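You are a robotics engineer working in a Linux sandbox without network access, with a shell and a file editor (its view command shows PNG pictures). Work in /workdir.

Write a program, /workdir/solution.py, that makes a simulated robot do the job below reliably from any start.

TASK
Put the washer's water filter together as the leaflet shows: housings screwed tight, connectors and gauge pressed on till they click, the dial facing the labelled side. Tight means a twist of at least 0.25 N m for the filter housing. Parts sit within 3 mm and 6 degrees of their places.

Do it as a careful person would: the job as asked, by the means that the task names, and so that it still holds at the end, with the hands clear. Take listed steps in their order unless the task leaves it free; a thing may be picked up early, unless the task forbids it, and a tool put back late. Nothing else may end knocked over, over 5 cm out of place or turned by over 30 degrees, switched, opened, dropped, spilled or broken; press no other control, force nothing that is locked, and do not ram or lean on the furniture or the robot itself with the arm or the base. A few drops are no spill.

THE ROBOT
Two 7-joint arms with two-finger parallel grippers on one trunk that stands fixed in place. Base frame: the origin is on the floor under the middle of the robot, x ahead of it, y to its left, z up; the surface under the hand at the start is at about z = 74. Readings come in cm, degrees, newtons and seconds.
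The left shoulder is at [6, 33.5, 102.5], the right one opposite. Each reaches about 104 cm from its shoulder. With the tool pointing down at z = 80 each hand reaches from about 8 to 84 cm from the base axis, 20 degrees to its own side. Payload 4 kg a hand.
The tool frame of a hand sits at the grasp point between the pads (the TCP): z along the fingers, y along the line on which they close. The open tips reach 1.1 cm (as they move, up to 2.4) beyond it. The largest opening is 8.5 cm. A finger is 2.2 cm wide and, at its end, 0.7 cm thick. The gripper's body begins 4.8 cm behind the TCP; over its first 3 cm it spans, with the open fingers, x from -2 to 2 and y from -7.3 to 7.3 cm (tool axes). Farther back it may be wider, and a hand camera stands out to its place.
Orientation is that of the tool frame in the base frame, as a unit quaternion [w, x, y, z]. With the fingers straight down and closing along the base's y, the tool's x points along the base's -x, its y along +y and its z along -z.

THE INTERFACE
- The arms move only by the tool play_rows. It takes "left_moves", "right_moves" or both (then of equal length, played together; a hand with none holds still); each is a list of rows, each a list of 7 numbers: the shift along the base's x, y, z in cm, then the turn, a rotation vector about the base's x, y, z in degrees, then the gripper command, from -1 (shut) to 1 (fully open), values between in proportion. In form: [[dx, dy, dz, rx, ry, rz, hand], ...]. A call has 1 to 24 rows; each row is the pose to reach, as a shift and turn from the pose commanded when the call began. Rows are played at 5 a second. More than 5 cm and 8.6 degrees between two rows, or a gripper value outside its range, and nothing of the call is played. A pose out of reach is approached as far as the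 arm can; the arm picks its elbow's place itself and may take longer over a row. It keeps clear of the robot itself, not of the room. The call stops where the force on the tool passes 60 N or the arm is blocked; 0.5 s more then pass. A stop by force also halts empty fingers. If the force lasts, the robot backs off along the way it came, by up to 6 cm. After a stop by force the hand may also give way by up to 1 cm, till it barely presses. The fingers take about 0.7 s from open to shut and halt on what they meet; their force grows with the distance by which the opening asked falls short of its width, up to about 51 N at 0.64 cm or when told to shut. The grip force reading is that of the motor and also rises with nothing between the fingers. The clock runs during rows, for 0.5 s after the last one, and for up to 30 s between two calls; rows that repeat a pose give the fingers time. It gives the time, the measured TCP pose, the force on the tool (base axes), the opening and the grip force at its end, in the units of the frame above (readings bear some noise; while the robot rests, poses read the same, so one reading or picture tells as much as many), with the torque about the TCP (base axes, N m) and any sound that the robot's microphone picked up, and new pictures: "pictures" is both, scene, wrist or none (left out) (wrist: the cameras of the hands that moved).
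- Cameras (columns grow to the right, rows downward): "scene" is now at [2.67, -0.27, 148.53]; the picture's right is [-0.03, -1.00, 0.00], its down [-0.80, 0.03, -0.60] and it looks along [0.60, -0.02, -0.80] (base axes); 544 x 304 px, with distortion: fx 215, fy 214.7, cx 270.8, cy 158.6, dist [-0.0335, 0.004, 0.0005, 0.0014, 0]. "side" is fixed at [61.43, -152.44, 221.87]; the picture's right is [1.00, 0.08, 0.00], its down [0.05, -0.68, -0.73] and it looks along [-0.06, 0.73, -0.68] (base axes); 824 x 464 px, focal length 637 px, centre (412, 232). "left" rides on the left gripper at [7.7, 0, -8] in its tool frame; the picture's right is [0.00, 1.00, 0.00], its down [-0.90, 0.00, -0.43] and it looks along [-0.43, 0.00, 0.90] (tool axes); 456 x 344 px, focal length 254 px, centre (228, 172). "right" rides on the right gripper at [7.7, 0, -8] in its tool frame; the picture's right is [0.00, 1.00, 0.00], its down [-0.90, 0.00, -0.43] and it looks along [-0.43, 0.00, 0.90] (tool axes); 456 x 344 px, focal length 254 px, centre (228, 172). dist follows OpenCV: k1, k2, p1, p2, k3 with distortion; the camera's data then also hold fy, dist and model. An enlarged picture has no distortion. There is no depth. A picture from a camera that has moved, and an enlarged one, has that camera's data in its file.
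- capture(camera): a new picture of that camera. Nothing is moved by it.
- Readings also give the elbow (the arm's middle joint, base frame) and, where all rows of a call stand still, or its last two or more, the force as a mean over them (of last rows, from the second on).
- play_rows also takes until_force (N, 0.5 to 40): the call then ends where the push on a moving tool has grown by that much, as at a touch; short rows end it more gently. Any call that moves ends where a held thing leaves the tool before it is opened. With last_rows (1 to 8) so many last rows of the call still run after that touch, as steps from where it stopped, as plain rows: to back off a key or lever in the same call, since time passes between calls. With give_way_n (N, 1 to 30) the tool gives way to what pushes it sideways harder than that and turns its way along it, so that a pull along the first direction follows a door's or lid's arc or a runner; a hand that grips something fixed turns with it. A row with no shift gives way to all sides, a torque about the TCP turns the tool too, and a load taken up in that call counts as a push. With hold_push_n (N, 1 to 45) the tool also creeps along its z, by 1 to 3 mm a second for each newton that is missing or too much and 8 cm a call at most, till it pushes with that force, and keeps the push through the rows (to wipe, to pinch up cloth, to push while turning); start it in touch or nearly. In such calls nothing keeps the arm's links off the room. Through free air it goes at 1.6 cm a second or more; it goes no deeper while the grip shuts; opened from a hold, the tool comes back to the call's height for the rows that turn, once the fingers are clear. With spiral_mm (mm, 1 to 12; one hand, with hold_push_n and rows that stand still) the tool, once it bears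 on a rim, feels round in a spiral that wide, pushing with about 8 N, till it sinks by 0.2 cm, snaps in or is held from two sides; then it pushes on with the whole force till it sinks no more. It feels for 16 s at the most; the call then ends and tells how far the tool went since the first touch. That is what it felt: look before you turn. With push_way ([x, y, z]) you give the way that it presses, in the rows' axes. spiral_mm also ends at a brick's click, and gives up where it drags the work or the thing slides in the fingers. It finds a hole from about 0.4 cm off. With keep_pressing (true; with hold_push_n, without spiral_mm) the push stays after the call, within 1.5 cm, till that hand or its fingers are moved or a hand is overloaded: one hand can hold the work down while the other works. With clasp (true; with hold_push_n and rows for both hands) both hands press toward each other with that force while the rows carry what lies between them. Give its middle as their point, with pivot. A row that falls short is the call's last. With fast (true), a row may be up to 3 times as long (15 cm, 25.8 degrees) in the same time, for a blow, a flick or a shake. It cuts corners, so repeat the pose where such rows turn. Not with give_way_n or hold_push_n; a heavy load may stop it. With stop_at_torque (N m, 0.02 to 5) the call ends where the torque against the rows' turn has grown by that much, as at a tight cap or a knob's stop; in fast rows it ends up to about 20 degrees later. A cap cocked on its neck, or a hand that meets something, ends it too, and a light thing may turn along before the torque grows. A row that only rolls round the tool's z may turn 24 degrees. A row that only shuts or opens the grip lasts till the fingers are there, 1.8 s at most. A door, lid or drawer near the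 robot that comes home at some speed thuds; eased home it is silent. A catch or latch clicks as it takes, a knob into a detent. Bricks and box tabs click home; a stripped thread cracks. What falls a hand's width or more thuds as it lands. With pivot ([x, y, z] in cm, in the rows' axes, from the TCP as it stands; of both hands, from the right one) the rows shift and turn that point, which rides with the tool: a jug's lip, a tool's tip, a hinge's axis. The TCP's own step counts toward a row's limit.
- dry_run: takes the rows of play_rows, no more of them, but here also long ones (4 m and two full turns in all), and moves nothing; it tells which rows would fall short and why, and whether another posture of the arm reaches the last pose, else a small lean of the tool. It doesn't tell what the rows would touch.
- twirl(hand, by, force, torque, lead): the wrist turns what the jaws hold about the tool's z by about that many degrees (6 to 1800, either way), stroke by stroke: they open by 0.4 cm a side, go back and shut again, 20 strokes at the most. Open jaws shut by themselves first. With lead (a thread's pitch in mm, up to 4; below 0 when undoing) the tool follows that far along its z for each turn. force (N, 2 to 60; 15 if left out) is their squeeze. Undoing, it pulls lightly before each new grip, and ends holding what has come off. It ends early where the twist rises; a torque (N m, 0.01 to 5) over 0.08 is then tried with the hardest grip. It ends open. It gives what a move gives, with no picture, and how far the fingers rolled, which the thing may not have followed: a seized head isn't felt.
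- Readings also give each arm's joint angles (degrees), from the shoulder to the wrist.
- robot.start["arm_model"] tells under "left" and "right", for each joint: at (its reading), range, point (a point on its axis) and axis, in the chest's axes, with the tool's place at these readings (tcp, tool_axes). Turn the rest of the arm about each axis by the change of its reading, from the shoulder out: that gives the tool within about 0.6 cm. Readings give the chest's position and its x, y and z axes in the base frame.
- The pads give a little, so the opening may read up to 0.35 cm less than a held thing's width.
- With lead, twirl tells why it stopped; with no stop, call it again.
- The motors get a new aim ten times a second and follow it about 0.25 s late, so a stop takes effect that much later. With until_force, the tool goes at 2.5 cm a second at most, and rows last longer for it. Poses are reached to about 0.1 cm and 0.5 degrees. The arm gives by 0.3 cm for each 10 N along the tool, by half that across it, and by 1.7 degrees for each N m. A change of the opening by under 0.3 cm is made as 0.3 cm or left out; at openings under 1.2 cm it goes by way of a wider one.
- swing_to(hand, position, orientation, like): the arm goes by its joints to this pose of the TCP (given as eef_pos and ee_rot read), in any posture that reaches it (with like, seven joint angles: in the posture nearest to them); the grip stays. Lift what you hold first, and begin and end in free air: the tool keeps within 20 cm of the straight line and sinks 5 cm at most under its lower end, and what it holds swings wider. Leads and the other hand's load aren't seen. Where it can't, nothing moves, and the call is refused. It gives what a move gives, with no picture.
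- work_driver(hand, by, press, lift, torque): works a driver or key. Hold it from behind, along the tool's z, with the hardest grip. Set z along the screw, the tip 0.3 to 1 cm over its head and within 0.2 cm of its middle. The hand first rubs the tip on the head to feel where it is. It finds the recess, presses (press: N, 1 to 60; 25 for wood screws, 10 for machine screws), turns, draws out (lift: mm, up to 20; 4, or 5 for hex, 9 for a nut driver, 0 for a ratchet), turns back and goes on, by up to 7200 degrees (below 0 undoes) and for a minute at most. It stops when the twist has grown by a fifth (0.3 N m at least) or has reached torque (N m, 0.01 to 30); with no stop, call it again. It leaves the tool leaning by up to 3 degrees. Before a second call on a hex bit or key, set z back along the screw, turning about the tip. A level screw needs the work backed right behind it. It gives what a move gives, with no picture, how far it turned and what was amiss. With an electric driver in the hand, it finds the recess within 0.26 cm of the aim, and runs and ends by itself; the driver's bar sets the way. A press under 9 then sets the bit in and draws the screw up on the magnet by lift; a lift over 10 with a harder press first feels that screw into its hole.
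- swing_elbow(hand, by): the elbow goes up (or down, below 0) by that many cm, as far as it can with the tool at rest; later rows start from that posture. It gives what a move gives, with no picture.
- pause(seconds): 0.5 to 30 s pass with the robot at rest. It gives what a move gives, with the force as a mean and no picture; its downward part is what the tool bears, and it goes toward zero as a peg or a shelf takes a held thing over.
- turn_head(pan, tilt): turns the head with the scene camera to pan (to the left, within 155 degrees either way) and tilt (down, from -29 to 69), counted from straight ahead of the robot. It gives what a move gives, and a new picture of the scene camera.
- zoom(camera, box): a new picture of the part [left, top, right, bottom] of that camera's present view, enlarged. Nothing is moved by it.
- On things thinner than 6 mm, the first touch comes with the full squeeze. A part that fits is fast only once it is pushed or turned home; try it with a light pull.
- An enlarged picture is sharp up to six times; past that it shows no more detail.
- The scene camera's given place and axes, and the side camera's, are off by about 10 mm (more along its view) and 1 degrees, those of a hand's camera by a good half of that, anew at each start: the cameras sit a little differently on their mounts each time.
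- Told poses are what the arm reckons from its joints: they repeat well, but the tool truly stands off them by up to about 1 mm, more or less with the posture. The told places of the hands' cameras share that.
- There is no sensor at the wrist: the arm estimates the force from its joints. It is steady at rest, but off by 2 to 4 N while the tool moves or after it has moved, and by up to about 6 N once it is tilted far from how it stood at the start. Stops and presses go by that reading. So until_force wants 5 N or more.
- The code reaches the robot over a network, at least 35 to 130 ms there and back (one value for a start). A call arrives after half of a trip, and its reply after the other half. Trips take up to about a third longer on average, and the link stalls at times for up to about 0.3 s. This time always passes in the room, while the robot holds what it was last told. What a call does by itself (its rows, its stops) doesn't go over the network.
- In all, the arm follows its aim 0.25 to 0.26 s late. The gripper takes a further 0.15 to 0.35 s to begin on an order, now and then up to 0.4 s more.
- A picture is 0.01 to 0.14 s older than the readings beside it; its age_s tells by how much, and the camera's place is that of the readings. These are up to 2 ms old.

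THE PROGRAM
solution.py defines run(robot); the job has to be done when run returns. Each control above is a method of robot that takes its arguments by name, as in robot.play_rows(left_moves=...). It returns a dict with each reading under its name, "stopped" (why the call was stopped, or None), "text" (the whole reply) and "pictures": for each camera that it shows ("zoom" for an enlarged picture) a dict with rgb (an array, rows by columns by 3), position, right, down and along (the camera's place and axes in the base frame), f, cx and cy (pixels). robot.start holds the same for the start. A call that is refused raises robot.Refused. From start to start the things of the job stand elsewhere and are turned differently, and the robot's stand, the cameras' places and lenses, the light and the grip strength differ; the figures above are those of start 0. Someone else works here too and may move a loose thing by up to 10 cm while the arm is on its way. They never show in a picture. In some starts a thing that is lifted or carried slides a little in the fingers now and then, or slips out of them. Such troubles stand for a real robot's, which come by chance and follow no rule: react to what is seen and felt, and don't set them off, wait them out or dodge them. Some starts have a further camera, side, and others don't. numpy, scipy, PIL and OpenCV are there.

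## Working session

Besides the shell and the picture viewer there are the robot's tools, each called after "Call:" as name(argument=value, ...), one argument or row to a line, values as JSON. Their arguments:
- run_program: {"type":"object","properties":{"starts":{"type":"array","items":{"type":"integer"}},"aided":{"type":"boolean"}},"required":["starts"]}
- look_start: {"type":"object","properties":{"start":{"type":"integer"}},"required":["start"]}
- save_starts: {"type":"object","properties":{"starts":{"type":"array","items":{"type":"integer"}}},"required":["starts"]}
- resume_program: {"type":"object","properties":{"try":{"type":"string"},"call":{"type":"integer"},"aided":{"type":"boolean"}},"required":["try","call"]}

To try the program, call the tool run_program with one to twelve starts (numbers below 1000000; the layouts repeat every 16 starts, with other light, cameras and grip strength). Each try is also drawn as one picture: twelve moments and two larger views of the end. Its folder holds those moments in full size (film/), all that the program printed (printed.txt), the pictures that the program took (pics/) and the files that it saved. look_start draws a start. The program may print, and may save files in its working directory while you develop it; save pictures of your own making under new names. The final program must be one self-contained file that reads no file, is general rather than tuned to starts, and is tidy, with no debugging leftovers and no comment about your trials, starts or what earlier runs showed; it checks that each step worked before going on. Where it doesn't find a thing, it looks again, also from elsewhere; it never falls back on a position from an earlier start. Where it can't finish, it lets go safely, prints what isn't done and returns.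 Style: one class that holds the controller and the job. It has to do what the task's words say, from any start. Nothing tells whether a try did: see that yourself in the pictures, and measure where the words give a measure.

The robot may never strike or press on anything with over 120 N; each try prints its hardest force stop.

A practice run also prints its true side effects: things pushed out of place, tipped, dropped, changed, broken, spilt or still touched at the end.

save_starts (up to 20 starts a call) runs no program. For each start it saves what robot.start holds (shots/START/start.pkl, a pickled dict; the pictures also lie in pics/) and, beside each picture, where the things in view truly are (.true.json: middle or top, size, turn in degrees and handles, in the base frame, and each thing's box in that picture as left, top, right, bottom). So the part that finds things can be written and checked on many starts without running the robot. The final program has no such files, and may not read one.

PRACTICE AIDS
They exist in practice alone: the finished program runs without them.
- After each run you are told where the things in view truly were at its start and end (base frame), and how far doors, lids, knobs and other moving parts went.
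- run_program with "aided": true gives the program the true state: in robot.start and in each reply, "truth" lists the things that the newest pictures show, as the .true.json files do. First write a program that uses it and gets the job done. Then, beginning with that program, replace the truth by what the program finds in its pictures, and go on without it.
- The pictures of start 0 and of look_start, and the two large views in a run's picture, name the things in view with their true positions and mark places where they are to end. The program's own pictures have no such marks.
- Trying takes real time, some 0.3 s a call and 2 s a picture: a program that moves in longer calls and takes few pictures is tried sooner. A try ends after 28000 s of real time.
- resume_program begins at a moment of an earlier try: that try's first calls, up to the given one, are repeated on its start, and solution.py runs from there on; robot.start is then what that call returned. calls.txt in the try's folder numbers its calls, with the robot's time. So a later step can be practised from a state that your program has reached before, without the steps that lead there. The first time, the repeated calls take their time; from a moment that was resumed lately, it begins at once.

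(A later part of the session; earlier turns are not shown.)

```bash
cd /workdir && ls && cat build.sh && wc -l src/*.py && cat src/a_geo.py src/b_things.py
```

```text
bak
build.sh
exp
pics
runs
shots
solution.py
src
start0
tools
view
#!/bin/sh
# build.sh [dev [experiment.py]]
cd /workdir; cat src/[a-w]_*.py > solution.py
if [ "$1" = dev ]; then cat src/x_dev.py $2 >> solution.py; fi
python -m pyflakes solution.py 2>/dev/null; python -c "import ast;ast.parse(open('solution.py').read())"; wc -l solution.py
  263 src/a_geo.py
  162 src/b_things.py
  357 src/c_sight.py
  222 src/d_motion.py
  231 src/e_look.py
  124 src/f_plan.py
  315 src/g_job.py
   89 src/x_dev.py
 1763 total
"""Puts the washer's water filter together as its leaflet shows.

Lengths are in cm and angles in degrees. A pose is a 4 x 4 matrix; most helpers also take
stacks of them. Everything on the table is modelled by convex pieces, which serve both to
find it in pictures and to keep the hands clear of it.
"""
import re
from types import SimpleNamespace

import cv2
import numpy as np
from scipy.ndimage import gaussian_filter1d
from scipy.optimize import least_squares
from scipy.spatial.transform import Rotation

UP = np.array([0.0, 0.0, 1.0])


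# ------------------------------------------------------------------------------------ poses

def shift(x=0.0, y=0.0, z=0.0):
    x, y, z = np.broadcast_arrays(x, y, z)
    pose = np.tile(np.eye(4), x.shape + (1, 1))
    pose[..., :3, 3] = np.stack([x, y, z], -1)
    return pose


def turn(axis, degrees):
    i, j = {'x': (1, 2), 'y': (2, 0), 'z': (0, 1)}[axis]
    angle = np.radians(degrees)
    pose = np.tile(np.eye(4), np.shape(angle) + (1, 1))
    pose[..., i, i] = pose[..., j, j] = np.cos(angle)
    pose[..., j, i], pose[..., i, j] = np.sin(angle), -np.sin(angle)
    return pose


def twist(six):
    """The pose of a shift followed by a rotation vector."""
    pose = shift(*six[:3])
    pose[:3, :3] = Rotation.from_rotvec(six[3:], degrees=True).as_matrix()
    return pose


def step_between(start, end):
    """The shift and the rotation vector, in base axes, that lead from one pose to another."""
    rotation = Rotation.from_matrix(end[:3, :3] @ start[:3, :3].T)
    return np.r_[end[:3, 3] - start[:3, 3], rotation.as_rotvec(degrees=True)]


def line(start, end, count):
    """Evenly spaced poses after start, up to end."""
    step = step_between(start, end)
    base = shift(*-start[:3, 3]) @ start
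    return [shift(*start[:3, 3]) @ twist(step * k / count) @ base for k in range(1, count + 1)]


def row_share(start, end, pace=1.0):
    """How many of the longest rows it takes from one pose to another."""
    step = step_between(start, end)
    return max(length(step[:3]) / 4.8 / pace, length(step[3:]) / 8.3)


def apply(pose, points):
    return points @ np.swapaxes(pose[..., :3, :3], -1, -2) + pose[..., None, :3, 3]


def place(pose, point):
    return pose[..., :3, :3] @ point + pose[..., :3, 3]


def length(vectors):
    return np.linalg.norm(vectors, axis=-1)


def unit(vectors):
    return vectors / np.maximum(length(vectors), 1e-9)[..., None]


def tilt(pose):
    """Angle between a pose's z axis and the vertical."""
    return np.degrees(np.arccos(np.clip(pose[..., 2, 2], -1, 1)))


def heading(pose):
    """The turn about the vertical of an upright or downward pose."""
    return np.degrees(np.arctan2(-pose[..., 0, 1], pose[..., 1, 1]))


def pointing_down(yaw, lean=0.0):
    """A tool orientation; with lean, the fingers swing away from the hand camera's side."""
    return turn('z', yaw) @ turn('y', 180.0 - lean)


# ------------------------------------------------------------------------------------- arms

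SIDES = {'left': 1, 'right': -1}
SHOULDER = np.array([6.0, 33.0, 102.48])
UPPER_ARM, FOREARM, WRIST_TO_TCP = 42.07, 31.43, 30.95
LINK_OFFSETS = (1.18, -1.3)
JOINT_LOW = np.array([-165, 0, -165, 8, -150, 10, -168])
JOINT_HIGH = np.array([165, 120, 165, 143, 150, 115, 168])
SWIVEL = 22.0           # how far the elbow is held out from its highest place
SWIVEL_PLAY = 14.0      # and by how much it may wander
FULL_OPENING = 8.5
LENS = shift(7.7, 0, -8) @ turn('y', -25.6) @ turn('z', 90)
SIGHT_LINE = np.array([(2.5, 0, -2.2, .5), (4.6, 0, -4.6, .5)])


def shoulder(hand):
    return SHOULDER * (1, SIDES[hand], 1)


def wrist_offset(hand, poses):
    return poses[..., :3, 3] - WRIST_TO_TCP * poses[..., :3, 2] - shoulder(hand)


def elbow_axes(hand, reach):
    """The directions up and outward, square to the line from shoulder to wrist."""
    along = unit(reach)
    up = unit(UP - along[..., 2:] * along)
    return up, np.cross(up, along) * SIDES[hand]


def zyz(matrix):
    return np.degrees(np.stack([np.arctan2(matrix[..., 1, 2], matrix[..., 0, 2]),
                                np.arccos(np.clip(matrix[..., 2, 2], -1, 1)),
                                np.arctan2(matrix[..., 2, 1], -matrix[..., 2, 0])], -1))


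def plain_joints(hand, poses, swivel):
    """Elbow-up inverse kinematics of an arm without sideways offsets; beyond reach joint 4 is 0."""
    reach = wrist_offset(hand, poses)
    span = length(reach)[..., None]
    up, out = elbow_axes(hand, reach)
    near = np.clip((UPPER_ARM ** 2 - FOREARM ** 2 + span ** 2) / (2 * span * UPPER_ARM), -.9999, .9999)
    aside = np.cos(np.radians(swivel)) * up + np.sin(np.radians(swivel)) * out
    z = near * reach / span + np.sqrt(1 - near ** 2) * aside
    x = unit(reach - z * np.sum(reach * z, -1, keepdims=True))
    upper = np.stack([x, np.cross(z, x), z], -1)
    bend = (span[..., 0] ** 2 - UPPER_ARM ** 2 - FOREARM ** 2) / (2 * UPPER_ARM * FOREARM)
    elbow = np.degrees(np.arccos(np.clip(bend, -1, 1)))
    lower = upper @ turn('y', elbow)[..., :3, :3]
    wrist = np.swapaxes(lower, -1, -2) @ (poses @ turn('z', 180))[..., :3, :3]
    side = SIDES[hand]
    return np.concatenate([zyz(upper) * (-side, 1, side), elbow[..., None], zyz(wrist) * (side, 1, side)], -1)


def pose_for(hand, joints, offsets=LINK_OFFSETS):
    """Forward kinematics."""
    side = SIDES[hand]
    q = np.moveaxis(joints * (-side, 1, side, 1, side, 1, side), -1, 0)
    return (shift(*shoulder(hand)) @ turn('z', q[0]) @ turn('y', q[1]) @ shift(y=side * offsets[0])
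            @ turn('z', q[2]) @ shift(z=UPPER_ARM) @ turn('y', q[3]) @ shift(0, side * offsets[1], FOREARM)
            @ turn('z', q[4]) @ turn('y', q[5]) @ turn('z', q[6] + 180) @ shift(z=WRIST_TO_TCP))


def joints_for(hand, poses, swivel=SWIVEL):
    """Inverse kinematics, corrected once for the links' sideways offsets."""
    joints = plain_joints(hand, poses, swivel)
    corrected = poses.copy()
    corrected[..., :3, 3] -= (pose_for(hand, joints) - pose_for(hand, joints, (0, 0)))[..., :3, 3]
    return plain_joints(hand, corrected, swivel)


def slack(hand, poses):
    """Degrees by which the worst joint stays in its working range, wherever the elbow wanders."""
    joints = np.stack([joints_for(hand, poses, SWIVEL + play) for play in (-SWIVEL_PLAY, SWIVEL_PLAY)])
    off_trunk = 3 * (wrist_offset(hand, poses)[..., 0] - 12)
    return np.minimum(np.minimum(joints - JOINT_LOW, JOINT_HIGH - joints).min(axis=(0, -1)), off_trunk)


def within_reach(hand, poses, margin=1.0):
    """The poses, drawn level toward the shoulder where the arm would be stretched."""
    reach = wrist_offset(hand, poses)
    allowed = np.sqrt(np.maximum((UPPER_ARM + FOREARM - margin) ** 2 - reach[..., 2] ** 2, 0))
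    back = unit(reach[..., :2]) * np.maximum(length(reach[..., :2]) - allowed, 0)[..., None]
    return shift(-back[..., 0], -back[..., 1]) @ poses


def standoff(hand, grasps):
    """From where a hand looks at what it is about to take."""
    return within_reach(hand, grasps @ shift(z=-8), 1.5)


def tip_reach(opening):
    """How far the fingertips stand beyond the TCP."""
    return np.sqrt(5.75 ** 2 - (opening / 2 - 0.55) ** 2) - 3.3


def hand_spheres(opening):
    """Spheres (x, y, z, radius) in the tool frame that cover fingers, body, cameras and wrist."""
    half, tip = opening / 2, tip_reach(opening)
    finger = [(x, half + y, tip - back, 0) for x in (-1.1, -.37, .37, 1.1)
              for back, thick in ((0, .7), (.7, .8), (1.4, 1.15), (2.4, 1.3), (3.5, 1.3)) for y in (0, thick)]
    links = [(x, y, z, 1.1) for x in (-.7, .7)
             for y, z in ((half + 1.1, tip - 4.3), (half + 2.1, tip - 5.6), (half * .6 + 3.7, tip * .5 - 6.3))]
    one_side = np.array(finger + links + [(0, 3, -6.9, 2.1), (0, 5, -9, 2), (6, 3.3, -14, 2.3)])
    middle = [(0, 0, -6.9, 2.1), (0, 0, -10.5, 4.2), (0, 0, -14, 4.4), (0, 0, -19, 4.6), (0, 0, -25, 5.5),
              (0, 0, -31, 6), (8, 0, -8.8, 1.9), (6, 0, -10.5, 1.6), (6, 0, -14, 2.3), (-4.3, 0, -10.5, 2.2)]
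    return np.vstack([one_side, one_side * (1, -1, 1, 1), middle])


# ----------------------------------------------------------------------------------- shapes

def turned(profile, colour, at=np.eye(4), core=(0.0, 0.0)):
    """A convex piece: (height, radius) pairs swept round a rectangle of half sides core."""
    profile, core = np.array(profile, float), np.array(core, float)
    angles = (np.arange(48) + .5) * np.pi / 24
    round_ = np.stack([np.cos(angles), np.sin(angles)], -1)
    corners = np.vstack([np.c_[np.sign(round_) * core + radius * round_, np.full(48, z)] for z, radius in profile])
    corners = apply(at, corners)
    middle = corners.mean(0)
    return SimpleNamespace(profile=profile, core=core, colour=colour, inverse=np.linalg.inv(at), corners=corners,
                           middle=middle, size=length(corners - middle).max())


def post(radius, bottom, top, colour, x=0.0, y=0.0, bevel=0.0):
    return turned([(bottom, radius), (top - bevel - 1e-3, radius), (top, radius - bevel)], colour, shift(x, y))


def block(xs, ys, bottom, top, colour, at=np.eye(4)):
    core = (np.ptp(xs) / 2 - .1, np.ptp(ys) / 2 - .1)
    return turned([(bottom, .1), (top, .1)], colour, at @ shift(np.mean(xs), np.mean(ys)), core)


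def grounded(piece):
    """The piece, drawn as it is but solid down into the table."""
    piece.profile[0, 0] = -5
    return piece


def distance_to(piece, points):
    """Signed distance of points, given in the frame of the piece's thing."""
    local = points @ piece.inverse[:3, :3].T + piece.inverse[:3, 3]
    heights, radii = piece.profile.T
    beside = np.abs(local[..., :2]) - piece.core
    across = (length(np.maximum(beside, 0)) + np.minimum(beside.max(-1), 0)
              - np.interp(local[..., 2], heights, radii))
    along = np.maximum(heights[0] - local[..., 2], local[..., 2] - heights[-1])
    return np.hypot(np.maximum(across, 0), np.maximum(along, 0)) + np.minimum(np.maximum(across, along), 0)


def clearance(poses, spheres, things):
    """For each pose, the least gap (up to 3 cm) between the things and spheres or points that ride on it."""
    points = apply(poses, spheres[:, :3])
    radii = np.broadcast_to(spheres[:, 3:].sum(1), points.shape[:-1])
    gaps = np.full(radii.shape, 3.0)
    for thing in things:
        local = (points - thing.pose[:3, 3]) @ thing.pose[:3, :3]
        near = length(np.maximum(np.abs(local - thing.middle) - thing.half_sides, 0)) - radii < 3
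        if near.any():
            nearest = np.min([distance_to(piece, local[near]) for piece in thing.pieces], 0)
            gaps[near] = np.minimum(gaps[near], nearest - radii[near])
    return gaps.min(-1)


def lowest(poses, spheres):
    return (apply(poses, spheres[:, :3])[..., 2] - spheres[:, 3:].sum(1)).min(-1)


def raised_to(level, poses, spheres):
    """The poses, lifted where any of the spheres lies under the level."""
    return shift(z=np.maximum(level - lowest(poses, spheres), 0)) @ poses


# ----------------------------------------------------------------------------------- things
# The manifold's frame has its origin on the table under the middle boss, x away from the
# labelled side and y toward IN. A part's frame has its origin at its foot and z up its axis.

TABLE = 74.0
WORK_AREA = np.array([[20.0, -66.0], [112.0, 66.0]])
SAFE_AREA = WORK_AREA + [[28], [-28]]       # well in from the table's edges
BOSSES = {'sediment': (8.2, 'cream'), 'carbon': (0.0, 'black'), 'resin': (-8.2, 'orange')}
PORTS = {'inlet': (14.6, 'blue'), 'outlet': (-14.6, 'green')}
GAUGE_PORT = -19.2
BOSS_TOP, SPIGOT_TOP, PORT_TOP, GAUGE_PORT_TOP, RACK_TOP = 4.3, 5.8, 5.3, 4.35, 1.2

MANIFOLD = [block((-5.2, 5.2), (-22.5, 18.5), 0, .3, None), block((-3.6, 3.6), (-20.9, 16.9), .3, 2.65, 'dark'),
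            block((-3.6, 3.6), (-20.9, 16.9), 2.65, 2.7, 'dark'),
            *(post(2.2, 2.7, BOSS_TOP, 'dark', y=y, bevel=.2) for y, _ in BOSSES.values()),
            *(post(.65, BOSS_TOP, SPIGOT_TOP, colour, y=y, bevel=.2) for y, colour in BOSSES.values()),
            *(post(1.4, 2.7, 3.5, colour, y=y) for y, colour in PORTS.values()),
            *(post(1.03, 3.5, PORT_TOP, 'brass', y=y, bevel=.1) for y, _ in PORTS.values()),
            post(.88, 2.7, GAUGE_PORT_TOP, 'brass', y=GAUGE_PORT, bevel=.1)]
LABELS = [block((-3.6, -3.4), (-16.5, 16.5), 1.0, 2.1, None)]
RACK = [block((9.12, 13.86), (-8.45, 18.45), 0, .45, 'wood'),
        *(block(rail, (-6.6, 16.5), .45, RACK_TOP, 'wood') for rail in ((10.1, 10.68), (12.3, 12.88)))]
STAND = [block((9.5, 13.5), (-24.1, -11.8), 0, .8, 'wood'),
         post(1.18, .8, 2.05, 'wood', 11.5, -14.8), post(1.0, .8, 2.3, 'wood', 11.5, -20.8)]
FIXTURES = [grounded(piece) for piece in MANIFOLD + RACK + STAND]
LEAFLET = [block((0, .4), (-21, 21), 0, 30.5, 'white', turn('y', 30))]
SPINS = turn('z', np.arange(0, 360, 15))
FACINGS = turn('z', np.array([0, 180]))
ROUND = turn('z', np.arange(0, 360, 10))


def leanings(angles, count):
    """No turn, and tilts by each of the angles in so many directions."""
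    about = turn('z', np.arange(count) * 360 / count)[:, None]
    return np.concatenate([[np.eye(4)], *(about @ turn('y', np.array(angles)) @ np.linalg.inv(about))])


def either_way_up(height):
    return np.concatenate([SPINS, shift(z=height) @ turn('x', 180) @ SPINS])


def fingers(opening):
    """The two fingers, in the tool frame."""
    half, tip = opening / 2, tip_reach(opening)
    return [block((-1.2, 1.2), (side * half, side * (half + thick)), tip - 8, tip - back, None)
            for side in (-1, 1) for back, thick in ((0, .8), (1.2, 1.4), (3.5, 3.5))]


def make_hold(height, lean, depth, width, final=False, at=np.eye(4), cost=0.0):
    """A grasp across a part's axis with the fingertips depth beyond it; a final one can seat the part."""
    pose = at @ shift(z=height) @ pointing_down(0, lean) @ shift(z=depth - tip_reach(width))
    end_on = abs(unit((pose @ LENS - pose)[:3, 3])[2]) > .9       # the camera then sees little of the part
    return SimpleNamespace(pose=pose, width=width, final=final, cost=cost + 6 * end_on)


def top_holds(height, depth, width, final_lean):
    return [make_hold(height, lean, depth * np.cos(np.radians(2 * lean)), width, abs(lean) <= final_lean)
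            for lean in (0, -15, 15, -30, 30)]


def side_holds(heights, radius, width, final_lean=0, at=np.eye(4)):
    """Grasps of a lying part, as deep as the table allows and less so."""
    holds = []
    for lean in range(45, 136, 15):
        angle = np.radians(lean)
        depth = min(1.2, (radius - .13 - 1.1 * abs(np.cos(angle))) / np.sin(angle))
        holds += [make_hold(height, sign * lean, depth - less, width, lean <= final_lean, at, 6 * less)
                  for height in heights for sign in (1, -1) for less in (0, min(radius / 3, .5))]
    return holds


def end_holds(height, depths):
    """Grasps of a lying part from end to end."""
    return [make_hold(0, 0, depth, height, at=shift(z=height / 2) @ turn('x', 90) @ facing)
            for depth in depths for facing in FACINGS]


def make_thing(name, pieces, key, rests, **more):
    """Something to look for by its key piece's colour; each way to rest is a stack of poses."""
    points = np.vstack([piece.corners for piece in pieces])
    return SimpleNamespace(name=name, pieces=pieces, key=key, rests=rests, pose=None, points=points, misses=[],
                           middle=(points.min(0) + points.max(0)) / 2, half_sides=np.ptp(points, axis=0) / 2, **more)


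def make_part(kind, name, pieces, key, holds, y, levels, radius=None, standing=(0,), spins=SPINS,
              rolls=np.eye(4)[None], more_rests=()):
    """A part with its seat at y; its foot has the given levels as it enters, first rests and is home.

    It looks the same after any of its spins, and its rolls are the turns that a grip does not prevent.
    """
    height = max(piece.corners[:, 2].max() for piece in pieces)
    centred = shift(z=-height / 2)
    standing = [shift(z=height / 2) @ turn('y', [angle]) @ centred for angle in standing]
    lying = [shift(z=radius) @ ROUND @ turn('y', -90) @ centred] if radius else []
    return make_thing(name, pieces, pieces[key], [*standing, *lying, *more_rests], kind=kind, holds=holds, spins=spins,
                      rolls=rolls, height=height, entry=levels[0], rest=levels[1], seat=shift(0, y, levels[2]),
                      stands=bool(standing), lying=np.reshape(lying, (-1, 4, 4))[::3], seated=False, vain_searches=0)


def ring(name, y):
    pieces = [turned([(0, 2.5), (.07, 2.68), (.25, 2.75), (.43, 2.68), (.5, 2.5)], 'red'), post(2.25, .24, .26, None)]
    holds = [make_hold(0, 0, .16, .77, True, shift(0, 2.36, .25) @ facing) for facing in FACINGS]
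    return make_part('ring', f'sealing ring of the {name} stage', pieces, 0, holds, y, (SPIGOT_TOP, BOSS_TOP, 2.65))


def cartridge(name, y, colour):
    pieces = [post(1.89, 0, .5, 'grey'), post(1.87, .5, 7.5, colour), post(1.89, 7.5, 8, 'grey', bevel=.1)]
    holds = top_holds(6.9, 1.0, 3.78, 30) + side_holds([6.2], 1.89, 3.78, 45) + end_holds(8.0, (0, .6))
    return make_part('cartridge', f'{name} cartridge', pieces, 1, holds, y, (SPIGOT_TOP, BOSS_TOP, BOSS_TOP), 1.89,
                     spins=either_way_up(8))


def housing(name, y):
    pieces = [post(2.83, 0, 1.88, 'white'), turned([(1.9, 2.28), (2.7, 2.58), (9.35, 2.58), (9.65, 2.28)], 'teal'),
              post(2.8, 1.88, 1.9, 'white')]
    holds = top_holds(8.4, .8, 5.17, 0) + side_holds([5.8], 2.65, 5.17)
    levels = BOSS_TOP + 8, 3.95, 3.2
    return make_part('housing', f'housing of the {name} stage', pieces, 1, holds, y, levels, 2.76, (0, 180))


def strainer(y):
    pieces = [turned([(0, .6), (.1, .7), (.35, .7)], 'yellow'), post(.63, .35, 2.85, None),
              post(.7, 2.85, 3.2, 'yellow', bevel=.1)]
    holds = top_holds(2.65, .35, 1.35, 15) + side_holds([1.6], .7, 1.35) + end_holds(3.2, (0, .4))
    return make_part('strainer', 'strainer', pieces, 2, holds, y, (PORT_TOP, 3.5, 3.5), .7, spins=either_way_up(3.2))


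def connector(name, y, colour):
    pieces = [turned([(0, 1.38), (3.5, 1.38), (3.8, 1.09)], colour), post(.65, 3.8, 6, colour, bevel=.1)]
    holds = top_holds(5.1, .9, 1.28, 0) + side_holds([2.2], 1.38, 2.76) + end_holds(6.0, (.6, .9))
    return make_part('connector', f'{name} connector', pieces, 0, holds, y, (PORT_TOP + 1.4, PORT_TOP - .3, 3.5), 1.38)


def gauge():
    """Its dial faces along -x."""
    case = [[(-1.0, 2.1), (.77, 2.1), (.92, 1.95)], [(-1.0, 2.0), (-.99, 2.0)], [(.91, 1.97), (.92, 1.97)]]
    pieces = [turned([(0, .4), (.1, .49), (1.6, .49)], 'brass'), post(.76, 1.6, 2.6, 'brass'),
              *(turned(profile, None, shift(z=4.6) @ turn('y', 90)) for profile in case)]
    centre = shift(z=4.6)
    holds = top_holds(4.6, .8, 4.19, 30)
    for angle in (0, -40, 40):
        holds += side_holds([0], .98, 4.19, 0 if angle else 60, centre @ turn('x', angle))
    holds += [make_hold(0, lean, .5, 1.98, abs(lean) <= 60, centre @ turn('z', 90)) for lean in range(-75, 76, 15)]
    rolls = centre @ turn('x', np.arange(-15, 16, 5)) @ np.linalg.inv(centre)
    on_rim = shift(z=2.1) @ ROUND @ turn('x', 69) @ np.linalg.inv(centre)
    return make_part('gauge', 'gauge', pieces, 1, holds, GAUGE_PORT, (GAUGE_PORT_TOP, 2.85, 2.75), .98, (),
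                     FACINGS, rolls, [on_rim])


def misses_at(thing, pose):
    """How often a close look or a grip has come to nothing at that place."""
    return sum(length(place(pose - missed, thing.middle)) < 2 for missed in thing.misses)


def parts_in_order():
    """The parts, in the order of the leaflet's steps."""
    return [*(ring(name, y) for name, (y, _) in BOSSES.items()),
            *(cartridge(name, y, colour) for name, (y, colour) in BOSSES.items()),
            *(housing(name, y) for name, (y, _) in BOSSES.items()), strainer(PORTS['inlet'][0]),
            *(connector(name, y, colour) for name, (y, colour) in PORTS.items()), gauge()]
```

```bash
cd /workdir && cat src/c_sight.py
```

```text
# ------------------------------------------------------------------------------------ sight
# A view holds a picture in multiples of the table's colour, which takes out exposure and
# colour cast. A colour is the mean and spread of log(red/green), log(blue/green), log(green).

COLOURS = {
    'table': ((0.0, 0.0, -.08), (.025, .045, .25)),
    'wood': ((.11, -.15, -.25), (.05, .08, .35)),
    'dark': ((-.08, .16, -.85), (.05, .08, .35)),
    'black': ((-.04, .1, -1.35), (.06, .09, .28)),
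    'white': ((-.055, .11, .05), (.035, .06, .25)),
    'cream': ((-.04, .09, -.06), (.035, .06, .22)),
    'grey': ((-.085, .17, -.15), (.04, .06, .35)),
    'teal': ((-.21, .15, -.3), (.05, .06, .2)),
    'red': ((.74, .03, -.85), (.12, .08, .3)),
    'orange': ((.33, -.63, -.55), (.06, .17, .3)),
    'yellow': ((.04, -.52, -.08), (.04, .17, .33)),
    'brass': ((.15, -.57, -.5), (.06, .2, .45)),
    'green': ((-.52, -.28, -.3), (.11, .11, .35)),
    'blue': ((-.46, .59, -.55), (.12, .1, .35))}
LIKENESS, SURE_LIKENESS = .5, .72
CONTRASTS = np.array([[.25, 1.0, .5], [.25, -1.0, .5], [.25, 0.0, -1.0]], np.float32)


def camera_pose(picture):
    pose = shift(*picture['position'])
    pose[:3, :3] = Rotation.from_matrix(np.array([picture[axis] for axis in ('right', 'down', 'along')]).T).as_matrix()
    return pose


def make_view(picture, camera, things):
    """The view of an undistorted picture, taken from the given camera pose."""
    view = SimpleNamespace(camera=camera, focal=picture['f'], centre=np.array([picture['cx'], picture['cy']]) - .5,
                           rgb=picture['rgb'].astype(np.float32), hidden=np.zeros(picture['rgb'].shape[:2], bool))
    pixels = np.argwhere(~cover(view, things))[::23]
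    bare = pixels[in_work_area(on_level(view, pixels[:, ::-1], TABLE))]
    view.rgb /= np.median(view.rgb[tuple((bare if len(bare) > 50 else pixels).T)], 0) + 1e-3
    return view


def in_work_area(places):
    return np.all((places[..., :2] > WORK_AREA[0]) & (places[..., :2] < WORK_AREA[1]), -1)


def project(view, points):
    local = (points - view.camera[:3, 3]) @ view.camera[:3, :3]
    return local[..., :2] / np.maximum(local[..., 2:], 1.0) * view.focal + view.centre


def on_level(view, pixels, height):
    """Where the pixels' rays meet a level plane."""
    rays = np.insert((pixels - view.centre) / view.focal, 2, 1, -1) @ view.camera[:3, :3].T
    return view.camera[:3, 3] + rays * (height - view.camera[2, 3]) / np.minimum(rays[..., 2:], -.05)


def set_on(view, thing, pose, level):
    """The pose, slid along its line of sight till the thing's lowest point is on the level."""
    middle = place(pose, thing.middle)
    return shift(*on_level(view, project(view, middle), middle[2] + level - lowest(pose, thing.points)) - middle) @ pose


def pixels_per_cm(view, point):
    return view.focal / max((point - view.camera[:3, 3]) @ view.camera[:3, 2], 1.0)


def reframe(view, corner, size, scale):
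    """The view's picture from a corner on, scaled; what lies outside it counts as hidden."""
    warp = np.c_[np.eye(2), -np.asarray(corner)] * scale
    rgb = cv2.GaussianBlur(view.rgb, (0, 0), .45 / scale) if scale < .8 else view.rgb
    size = tuple(int(side) for side in size)
    return SimpleNamespace(camera=view.camera, focal=view.focal * scale, centre=(view.centre - corner) * scale,
                           rgb=cv2.warpAffine(rgb, warp, size, borderMode=cv2.BORDER_REPLICATE),
                           hidden=cv2.warpAffine(view.hidden.astype(np.uint8), warp, size, borderValue=1) > 0)


def close_up(view, pieces, poses, margin, scale):
    """The part of the view that shows the pieces at any of the poses, with a margin in pixels."""
    corners = np.vstack([piece.corners[::4] for piece in pieces])
    pixels = project(view, apply(np.array(poses), corners)).reshape(-1, 2).clip(0, view.hidden.shape[::-1])
    corner = np.floor(pixels.min(0) - margin)
    return reframe(view, corner, (pixels.max(0) + margin - corner) * scale + 1, scale)


def draw(view, pieces, pose):
    """Numbers each pixel by the piece that shows there, from 1; also gives the corners on each outline."""
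    eye = (view.camera[:3, 3] - pose[:3, 3]) @ pose[:3, :3]
    depths = [abs(piece.middle[2] - eye[2]) + 1e-4 * length(piece.middle - eye) for piece in pieces]
    labels, outlines = np.zeros(view.hidden.shape, np.uint8), {}
    for k in np.argsort(depths)[::-1].tolist():
        pixels = project(view, apply(pose, pieces[k].corners))
        hull = cv2.convexHull(pixels.astype(np.float32), returnPoints=False)[:, 0]
        cv2.fillConvexPoly(labels, np.round(pixels[hull] * 16).astype(np.int32), k + 1, shift=4)
        outlines[k] = pieces[k].corners[hull]
    return labels, outlines


def cover(view, things):
    """The pixels on or next to the things."""
    labels = np.zeros(view.hidden.shape, np.uint8)
    for thing in things:
        labels |= draw(view, thing.pieces, thing.pose)[0]
    return cv2.dilate(labels, np.ones((5, 5))) > 0


def masked(view, things):
    return SimpleNamespace(**{**vars(view), 'hidden': view.hidden | cover(view, things)})


def in_front_of(view, things, point):
    """The things that are not plainly farther from the camera than the point, seen from above."""
    away = length((point - view.camera[:3, 3])[:2])
    return [thing for thing in things
            if not 1 < length((place(thing.pose, thing.middle) - point)[:2])
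            or length((place(thing.pose, thing.middle) - view.camera[:3, 3])[:2]) < away + 2]


def colour_misses(rgb, colours):
    """One channel for each colour: the square of how many spreads a pixel lies off it."""
    red, green, blue = np.moveaxis(np.log((rgb + .06) / 1.06), -1, 0)
    shade = np.stack([red - green, blue - green, green], -1)
    means, spreads = np.array([COLOURS[name] for name in colours], np.float32).transpose(1, 0, 2)
    return np.sum(((shade[..., None, :] - means) / spreads) ** 2, -1)


def colour_chances(view, colours):
    """One channel for each colour: how likely a pixel is to show it rather than the table or wood."""
    fits = (1 + colour_misses(view.rgb, ('table', 'wood', *colours)) / 6) ** -5
    return fits[..., 2:] / (fits[..., 2:] + fits[..., :1] + fits[..., 1:2] + 2e-3) * ~view.hidden[..., None]


def colours_of(pieces):
    return sorted({piece.colour for piece in pieces} - {None})


def edge_directions(channels, sharp):
    """Twice the direction of the edge at each pixel, as a vector no longer than 1."""
    across, down = (cv2.Sobel(channels, cv2.CV_32F, *order) / 8 for order in ((1, 0), (0, 1)))
    doubled = np.stack([np.sum(across ** 2 - down ** 2, -1), 2 * np.sum(across * down, -1)], -1)
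    return doubled / (np.sum(across ** 2 + down ** 2, -1, keepdims=True) + sharp ** 2)


def outline(view, pieces, pose):
    """Visible points on the pieces' outlines, in the thing's frame, with their outward normals in the picture."""
    labels, outlines = draw(view, pieces, pose)
    labels[view.hidden] = 0
    labels[[0, 1, -2, -1]] = labels[:, [0, 1, -2, -1]] = 0
    points, normals = [], []
    for k, corners in outlines.items():
        corners = np.vstack([corners, corners[:1]])
        sides = np.diff(project(view, apply(pose, corners)), axis=0)
        run = np.r_[0, np.cumsum(length(sides))]
        stations = np.linspace(0, run[-1], int(np.clip(run[-1] / 3, 12, 150)), endpoint=False)
        along = np.stack([np.interp(stations, run, column) for column in corners.T], -1)
        outward = unit(sides)[np.searchsorted(run[:-1], stations, 'right') - 1, ::-1] * (1, -1)
        inside = np.round(project(view, apply(pose, along)) - outward).astype(int)
        visible = labels[tuple(np.clip(inside[:, ::-1], 0, np.array(labels.shape) - 1).T)] == k + 1
        points.append(along[visible])
        normals.append(outward[visible])
    return np.vstack(points), np.vstack(normals)


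def nearest_edges(channels, pixels, normals, width):
    """How far along its normal each pixel's best edge lies, and how much that edge is to be trusted.

    The last channel tells where the thing's colours are; an edge at which they end is preferred.
    """
    offsets = np.arange(-width - 1.5, width + 1.6, .5)
    places = pixels[:, None] + normals[:, None] * offsets[:, None]
    sideways = normals[:, None, ::-1] * (1, -1)
    profile = sum(cv2.remap(channels, (places + k * sideways).astype(np.float32), None, cv2.INTER_LINEAR,
                            borderMode=cv2.BORDER_REPLICATE) for k in (-1, 0, 1)) / 3
    slope = 2 * length(gaussian_filter1d(profile[..., :3], 1.3, axis=1, order=1, mode='nearest'))
    ending = np.maximum(-gaussian_filter1d(profile[..., 3], 3, axis=1, order=1, mode='nearest'), 0)[:, 1:-1]
    before, here, after = slope[:, :-2], slope[:, 1:-1], slope[:, 2:]
    peaks = (np.sqrt(here) * (1 + 15 * ending) * np.exp(-(offsets[1:-1] / width) ** 2)
             * ((here >= before) & (here >= after)))
    best = np.arange(len(pixels)), peaks.argmax(1)
    fraction = (before - after)[best] / np.minimum((before - 2 * here + after)[best], -1e-6)
    return offsets[1:-1][best[1]] + .25 * fraction.clip(-1, 1), np.minimum(here[best] / .04, 1) * (peaks[best] > 0)


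def fit(view, pieces, pose, frame, play, widest=.4):
    """Moves a pose till its outlines lie on the picture's edges; play is its freedom in the given frame."""
    scale = pixels_per_cm(view, frame[:3, 3])
    view = close_up(view, pieces, [pose], 2 * scale, 1)
    channels = np.dstack([view.rgb @ CONTRASTS, colour_chances(view, colours_of(pieces)).max(-1)])
    inner, change = np.linalg.inv(frame) @ pose, np.zeros(6)
    for width in np.geomspace(widest, widest / 4, 6):
        pose = frame @ twist(change) @ inner
        points, normals = outline(view, pieces, pose)
        if len(points) < 12:
            break
        pixels = project(view, apply(pose, points))
        reach = max(width * scale, 1.5)
        offsets, trust = nearest_edges(channels, pixels, normals, reach)
        slopes = np.stack([np.sum((project(view, apply(frame @ twist(change + nudge) @ inner, points)) - pixels)
                                  * normals, -1) for nudge in np.eye(6) * 1e-3], -1) * 1e3
        step, prior = np.zeros(6), 1 / np.square(play)
        for _ in range(8):
            weights = trust / (1 + ((offsets - slopes @ step) / (reach / 3)) ** 2) / (.05 * scale + .5) ** 2
            step = np.linalg.solve(slopes.T * weights @ slopes + np.diag(prior),
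                                   slopes.T * weights @ offsets - prior * change)
        change = change + step
    return frame @ twist(change) @ inner


def edge_marks(view, pieces, pose):
    """For points along the pieces' visible outline, from 0 to 1: how plainly the picture has an edge there."""
    view = close_up(view, pieces, [pose], 8, 1)
    points, normals = outline(view, pieces, pose)
    if len(points) < 12:
        return np.zeros(1)
    places = project(view, apply(pose, points))[:, None] + normals[:, None] * np.array([[-.7], [0], [.7]])
    edges = cv2.remap(edge_directions(view.rgb @ CONTRASTS, .015), places.astype(np.float32), None, cv2.INTER_LINEAR)
    doubled = np.c_[normals[:, 0] ** 2 - normals[:, 1] ** 2, 2 * normals.prod(1)]
    return np.sum(edges * doubled[:, None], -1).max(1).clip(0, 1) ** 2


def agreement(view, pieces, pose):
    return edge_marks(view, pieces, pose).mean()


def line_of_sight(view, point):
    """A frame at the point whose z runs along the camera's ray."""
    z = unit(point - view.camera[:3, 3])
    y = unit(np.cross(z, view.camera[:3, 0]))
    frame = shift(*point)
    frame[:3, :3] = np.stack([np.cross(y, z), y, z], -1)
    return frame


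def extent(pieces):
    """The middle of a thing and its radius about that."""
    corners = np.vstack([piece.corners for piece in pieces])
    middle = (corners.min(0) + corners.max(0)) / 2
    return middle, length(corners - middle).max()


def stencil(view, pieces, pose, colours):
    """Weights on edge directions and colour chances that add up to about 1 where the pieces show."""
    labels = draw(view, pieces, pose)[0]
    left, top, width, height = cv2.boundingRect(cv2.dilate(labels, np.ones((7, 7))))
    box = np.s_[top:top + height, left:left + width]
    labels, shown = labels[box], ~view.hidden[box]
    if np.count_nonzero(labels * shown) <= np.count_nonzero(labels) / 8:
        return None, None
    around = (cv2.dilate(labels, np.ones((7, 7))) > 0) & (labels == 0) & shown
    areas = np.array([[piece.colour == colour for colour in colours] for piece in pieces])[labels - (labels > 0)]
    areas &= labels[..., None] > 0
    lines = edge_directions(cv2.GaussianBlur(np.dstack([labels > 0, areas]).astype(np.float32), (0, 0), .6), .2)
    if length(lines)[shown].sum() < length(lines).sum() / 4:
        return None, None
    lines, areas = lines * shown[..., None], areas * shown[..., None]
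    sizes = areas.sum((0, 1)) + 1e-3
    patches = (areas / sizes - .7 * around[..., None] / (around.sum() + 1)) * np.sqrt(sizes) / np.sqrt(sizes).sum()
    return (left, top), np.dstack([lines / (length(lines).sum() + 1e-3), patches]).astype(np.float32) * .6


def search(view, pieces, poses, span):
    """Slides each pose across the picture by up to span; gives the best likeness to the picture and its pose."""
    middle, radius = extent(pieces)
    fineness = max(24 / radius, 4)
    scale, slide = fineness / pixels_per_cm(view, place(poses[0], middle)), int(span * fineness)
    window, colours = close_up(view, pieces, poses, (slide + 6) / scale, scale), colours_of(pieces)
    edges = edge_directions(window.rgb @ CONTRASTS, .02) * ~window.hidden[..., None]
    seen = np.pad(np.dstack([edges, colour_chances(window, colours)]), ((slide, slide), (slide, slide), (0, 0)))
    best = -1.0, poses[0]
    for pose in poses:
        corner, weights = stencil(window, pieces, pose, colours)
        if corner is None:
            continue
        patch = seen[corner[1]:, corner[0]:][:weights.shape[0] + 2 * slide, :weights.shape[1] + 2 * slide]
        scores = sum(cv2.matchTemplate(patch[..., k], weights[..., k], cv2.TM_CCORR) for k in range(seen.shape[2]))
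        _, score, _, peak = cv2.minMaxLoc(scores)
        if score > best[0]:
            best = score, shift(*view.camera[:3, :2] @ np.subtract(peak, slide) / fineness) @ pose
    return best


def rough_poses(view, wanted, lead, level):
    """For each of a thing's ways to rest, its best likeness and pose with its key piece near the lead pixel."""
    for rests in wanted.rests:
        keys, pixel = place(rests, wanted.key.middle), lead
        for span in (wanted.key.size / 2 + 1, wanted.key.size / 4 + .5):
            poses = shift(*(on_level(view, pixel, level + keys[:, 2:]) - keys).T) @ rests
            likeness, pose = search(view, wanted.pieces, poses, span)
            pixel = project(view, place(pose, wanted.key.middle))
        yield likeness, pose


def colour_fault(view, pieces, pose):
    """By how many spreads the worst of the pieces' main colours is missed, even by its truer pixels."""
    view = close_up(view, pieces, [pose], 2, 1)
    labels, faults = draw(view, pieces, pose)[0] * ~view.hidden, [0.0]
    for colour in colours_of(pieces):
        area = np.isin(labels, [k + 1 for k, piece in enumerate(pieces) if piece.colour == colour])
        if area.sum() > max(25, .06 * np.count_nonzero(labels)):
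            faults.append(np.percentile(colour_misses(view.rgb[area], [colour]), 35))
    return np.sqrt(max(faults))


def rating(view, pieces, pose):
    """How well the picture bears out a pose, in colours and in edges; about 0.9 where it is plain to see."""
    doubt = .15 * max(colour_fault(view, pieces, pose) - 2, 0) ** 2
    return (search(view, pieces, [pose], 0)[0] + agreement(view, pieces, pose)) / 2 - doubt


def blobs(view, wanted, known):
    """Pixels at which the colour of a thing's key piece gathers over the work area, the likeliest first."""
    fineness = min(3, 15 / wanted.key.size)
    scale, size = fineness / pixels_per_cm(view, on_level(view, view.centre, TABLE)), fineness * wanted.key.size
    small = reframe(view, np.zeros(2), np.array(view.hidden.shape[::-1]) * scale, scale)
    places = on_level(small, np.indices(small.hidden.shape[::-1]).T, TABLE + wanted.middle[2])
    chance = colour_chances(small, [wanted.key.colour])[..., 0] ** 2
    chance *= in_work_area(places) * (1 - .8 * cover(small, known))
    near, far = (cv2.GaussianBlur(chance, (0, 0), k * size, borderType=cv2.BORDER_CONSTANT) for k in (.85, 1.7))
    heights = near - .7 * far
    for _ in range(8):
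        _, height, _, peak = cv2.minMaxLoc(heights)
        if height > .005:
            yield np.array(peak) / scale
        cv2.circle(heights, peak, int(1.3 * size + 2), 0, -1)


def shows_dial(view, pose):
    """Tells whether the gauge's face toward the camera has the needle's dark hub in its middle; its back is blank."""
    side = np.sign((view.camera[:3, 3] - pose[:3, 3]) @ pose[:3, 0])
    face = np.dstack([np.full((21, 21), .95 * side), *np.mgrid[-1:1:21j, -1:1:21j]])
    pixels = project(view, apply(pose @ shift(z=4.6), face)).astype(np.float32)
    shades = cv2.GaussianBlur(cv2.remap(view.rgb[..., 1], pixels, None, cv2.INTER_LINEAR), (0, 0), 1)
    middle = shades[length(face[..., 1:]) < .8]
    return middle.min() < .85 * np.median(middle)


def mosaic(views):
    """One view out of several that were taken from the same place."""
    focal, centre, size = 830, np.array([760, 220]), (1520, 700)
    tiles = [reframe(view, view.centre - centre * view.focal / focal, size, focal / view.focal) for view in views]
    weights = np.array([cv2.distanceTransform(np.uint8(~tile.hidden), cv2.DIST_L1, 3) for tile in tiles]) + 1e-4
    rgb = sum(tile.rgb * weight[..., None] for tile, weight in zip(tiles, weights / weights.sum(0)))
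    return SimpleNamespace(camera=views[0].camera, focal=focal, centre=centre, rgb=rgb, hidden=weights.max(0) < 1)


def calibrate(sightings):
    """A hand camera's mounting error and the manifold's pose, from pairs of told camera pose and pose seen from it."""
    def misfit(values):
        error, manifold = twist(values[:6]), twist(np.r_[values[6:9], 0, 0, values[9]])
        misses = []
        for told, seen in sightings:
            looked_at = told[:3, 3] + told[:3, 2] * (seen[2, 3] - told[2, 3]) / told[2, 2]
            around = looked_at + 6 * np.vstack([np.eye(3)[:2], -np.eye(3)[:2]])
            misses.append(apply(told @ error @ np.linalg.inv(told) @ seen @ np.linalg.inv(manifold), around) - around)
        return np.r_[np.ravel(misses) / .1, values[:6], (values[8] - TABLE) / .1]
    start = np.r_[np.zeros(6), step_between(np.eye(4), sightings[0][1])[[0, 1, 2, 5]]]
    result = least_squares(misfit, start, loss='soft_l1')
    return twist(result.x[:6]), twist(np.r_[result.x[6:9], 0, 0, result.x[9]]), np.abs(result.fun[:-7]).max() * .1
```

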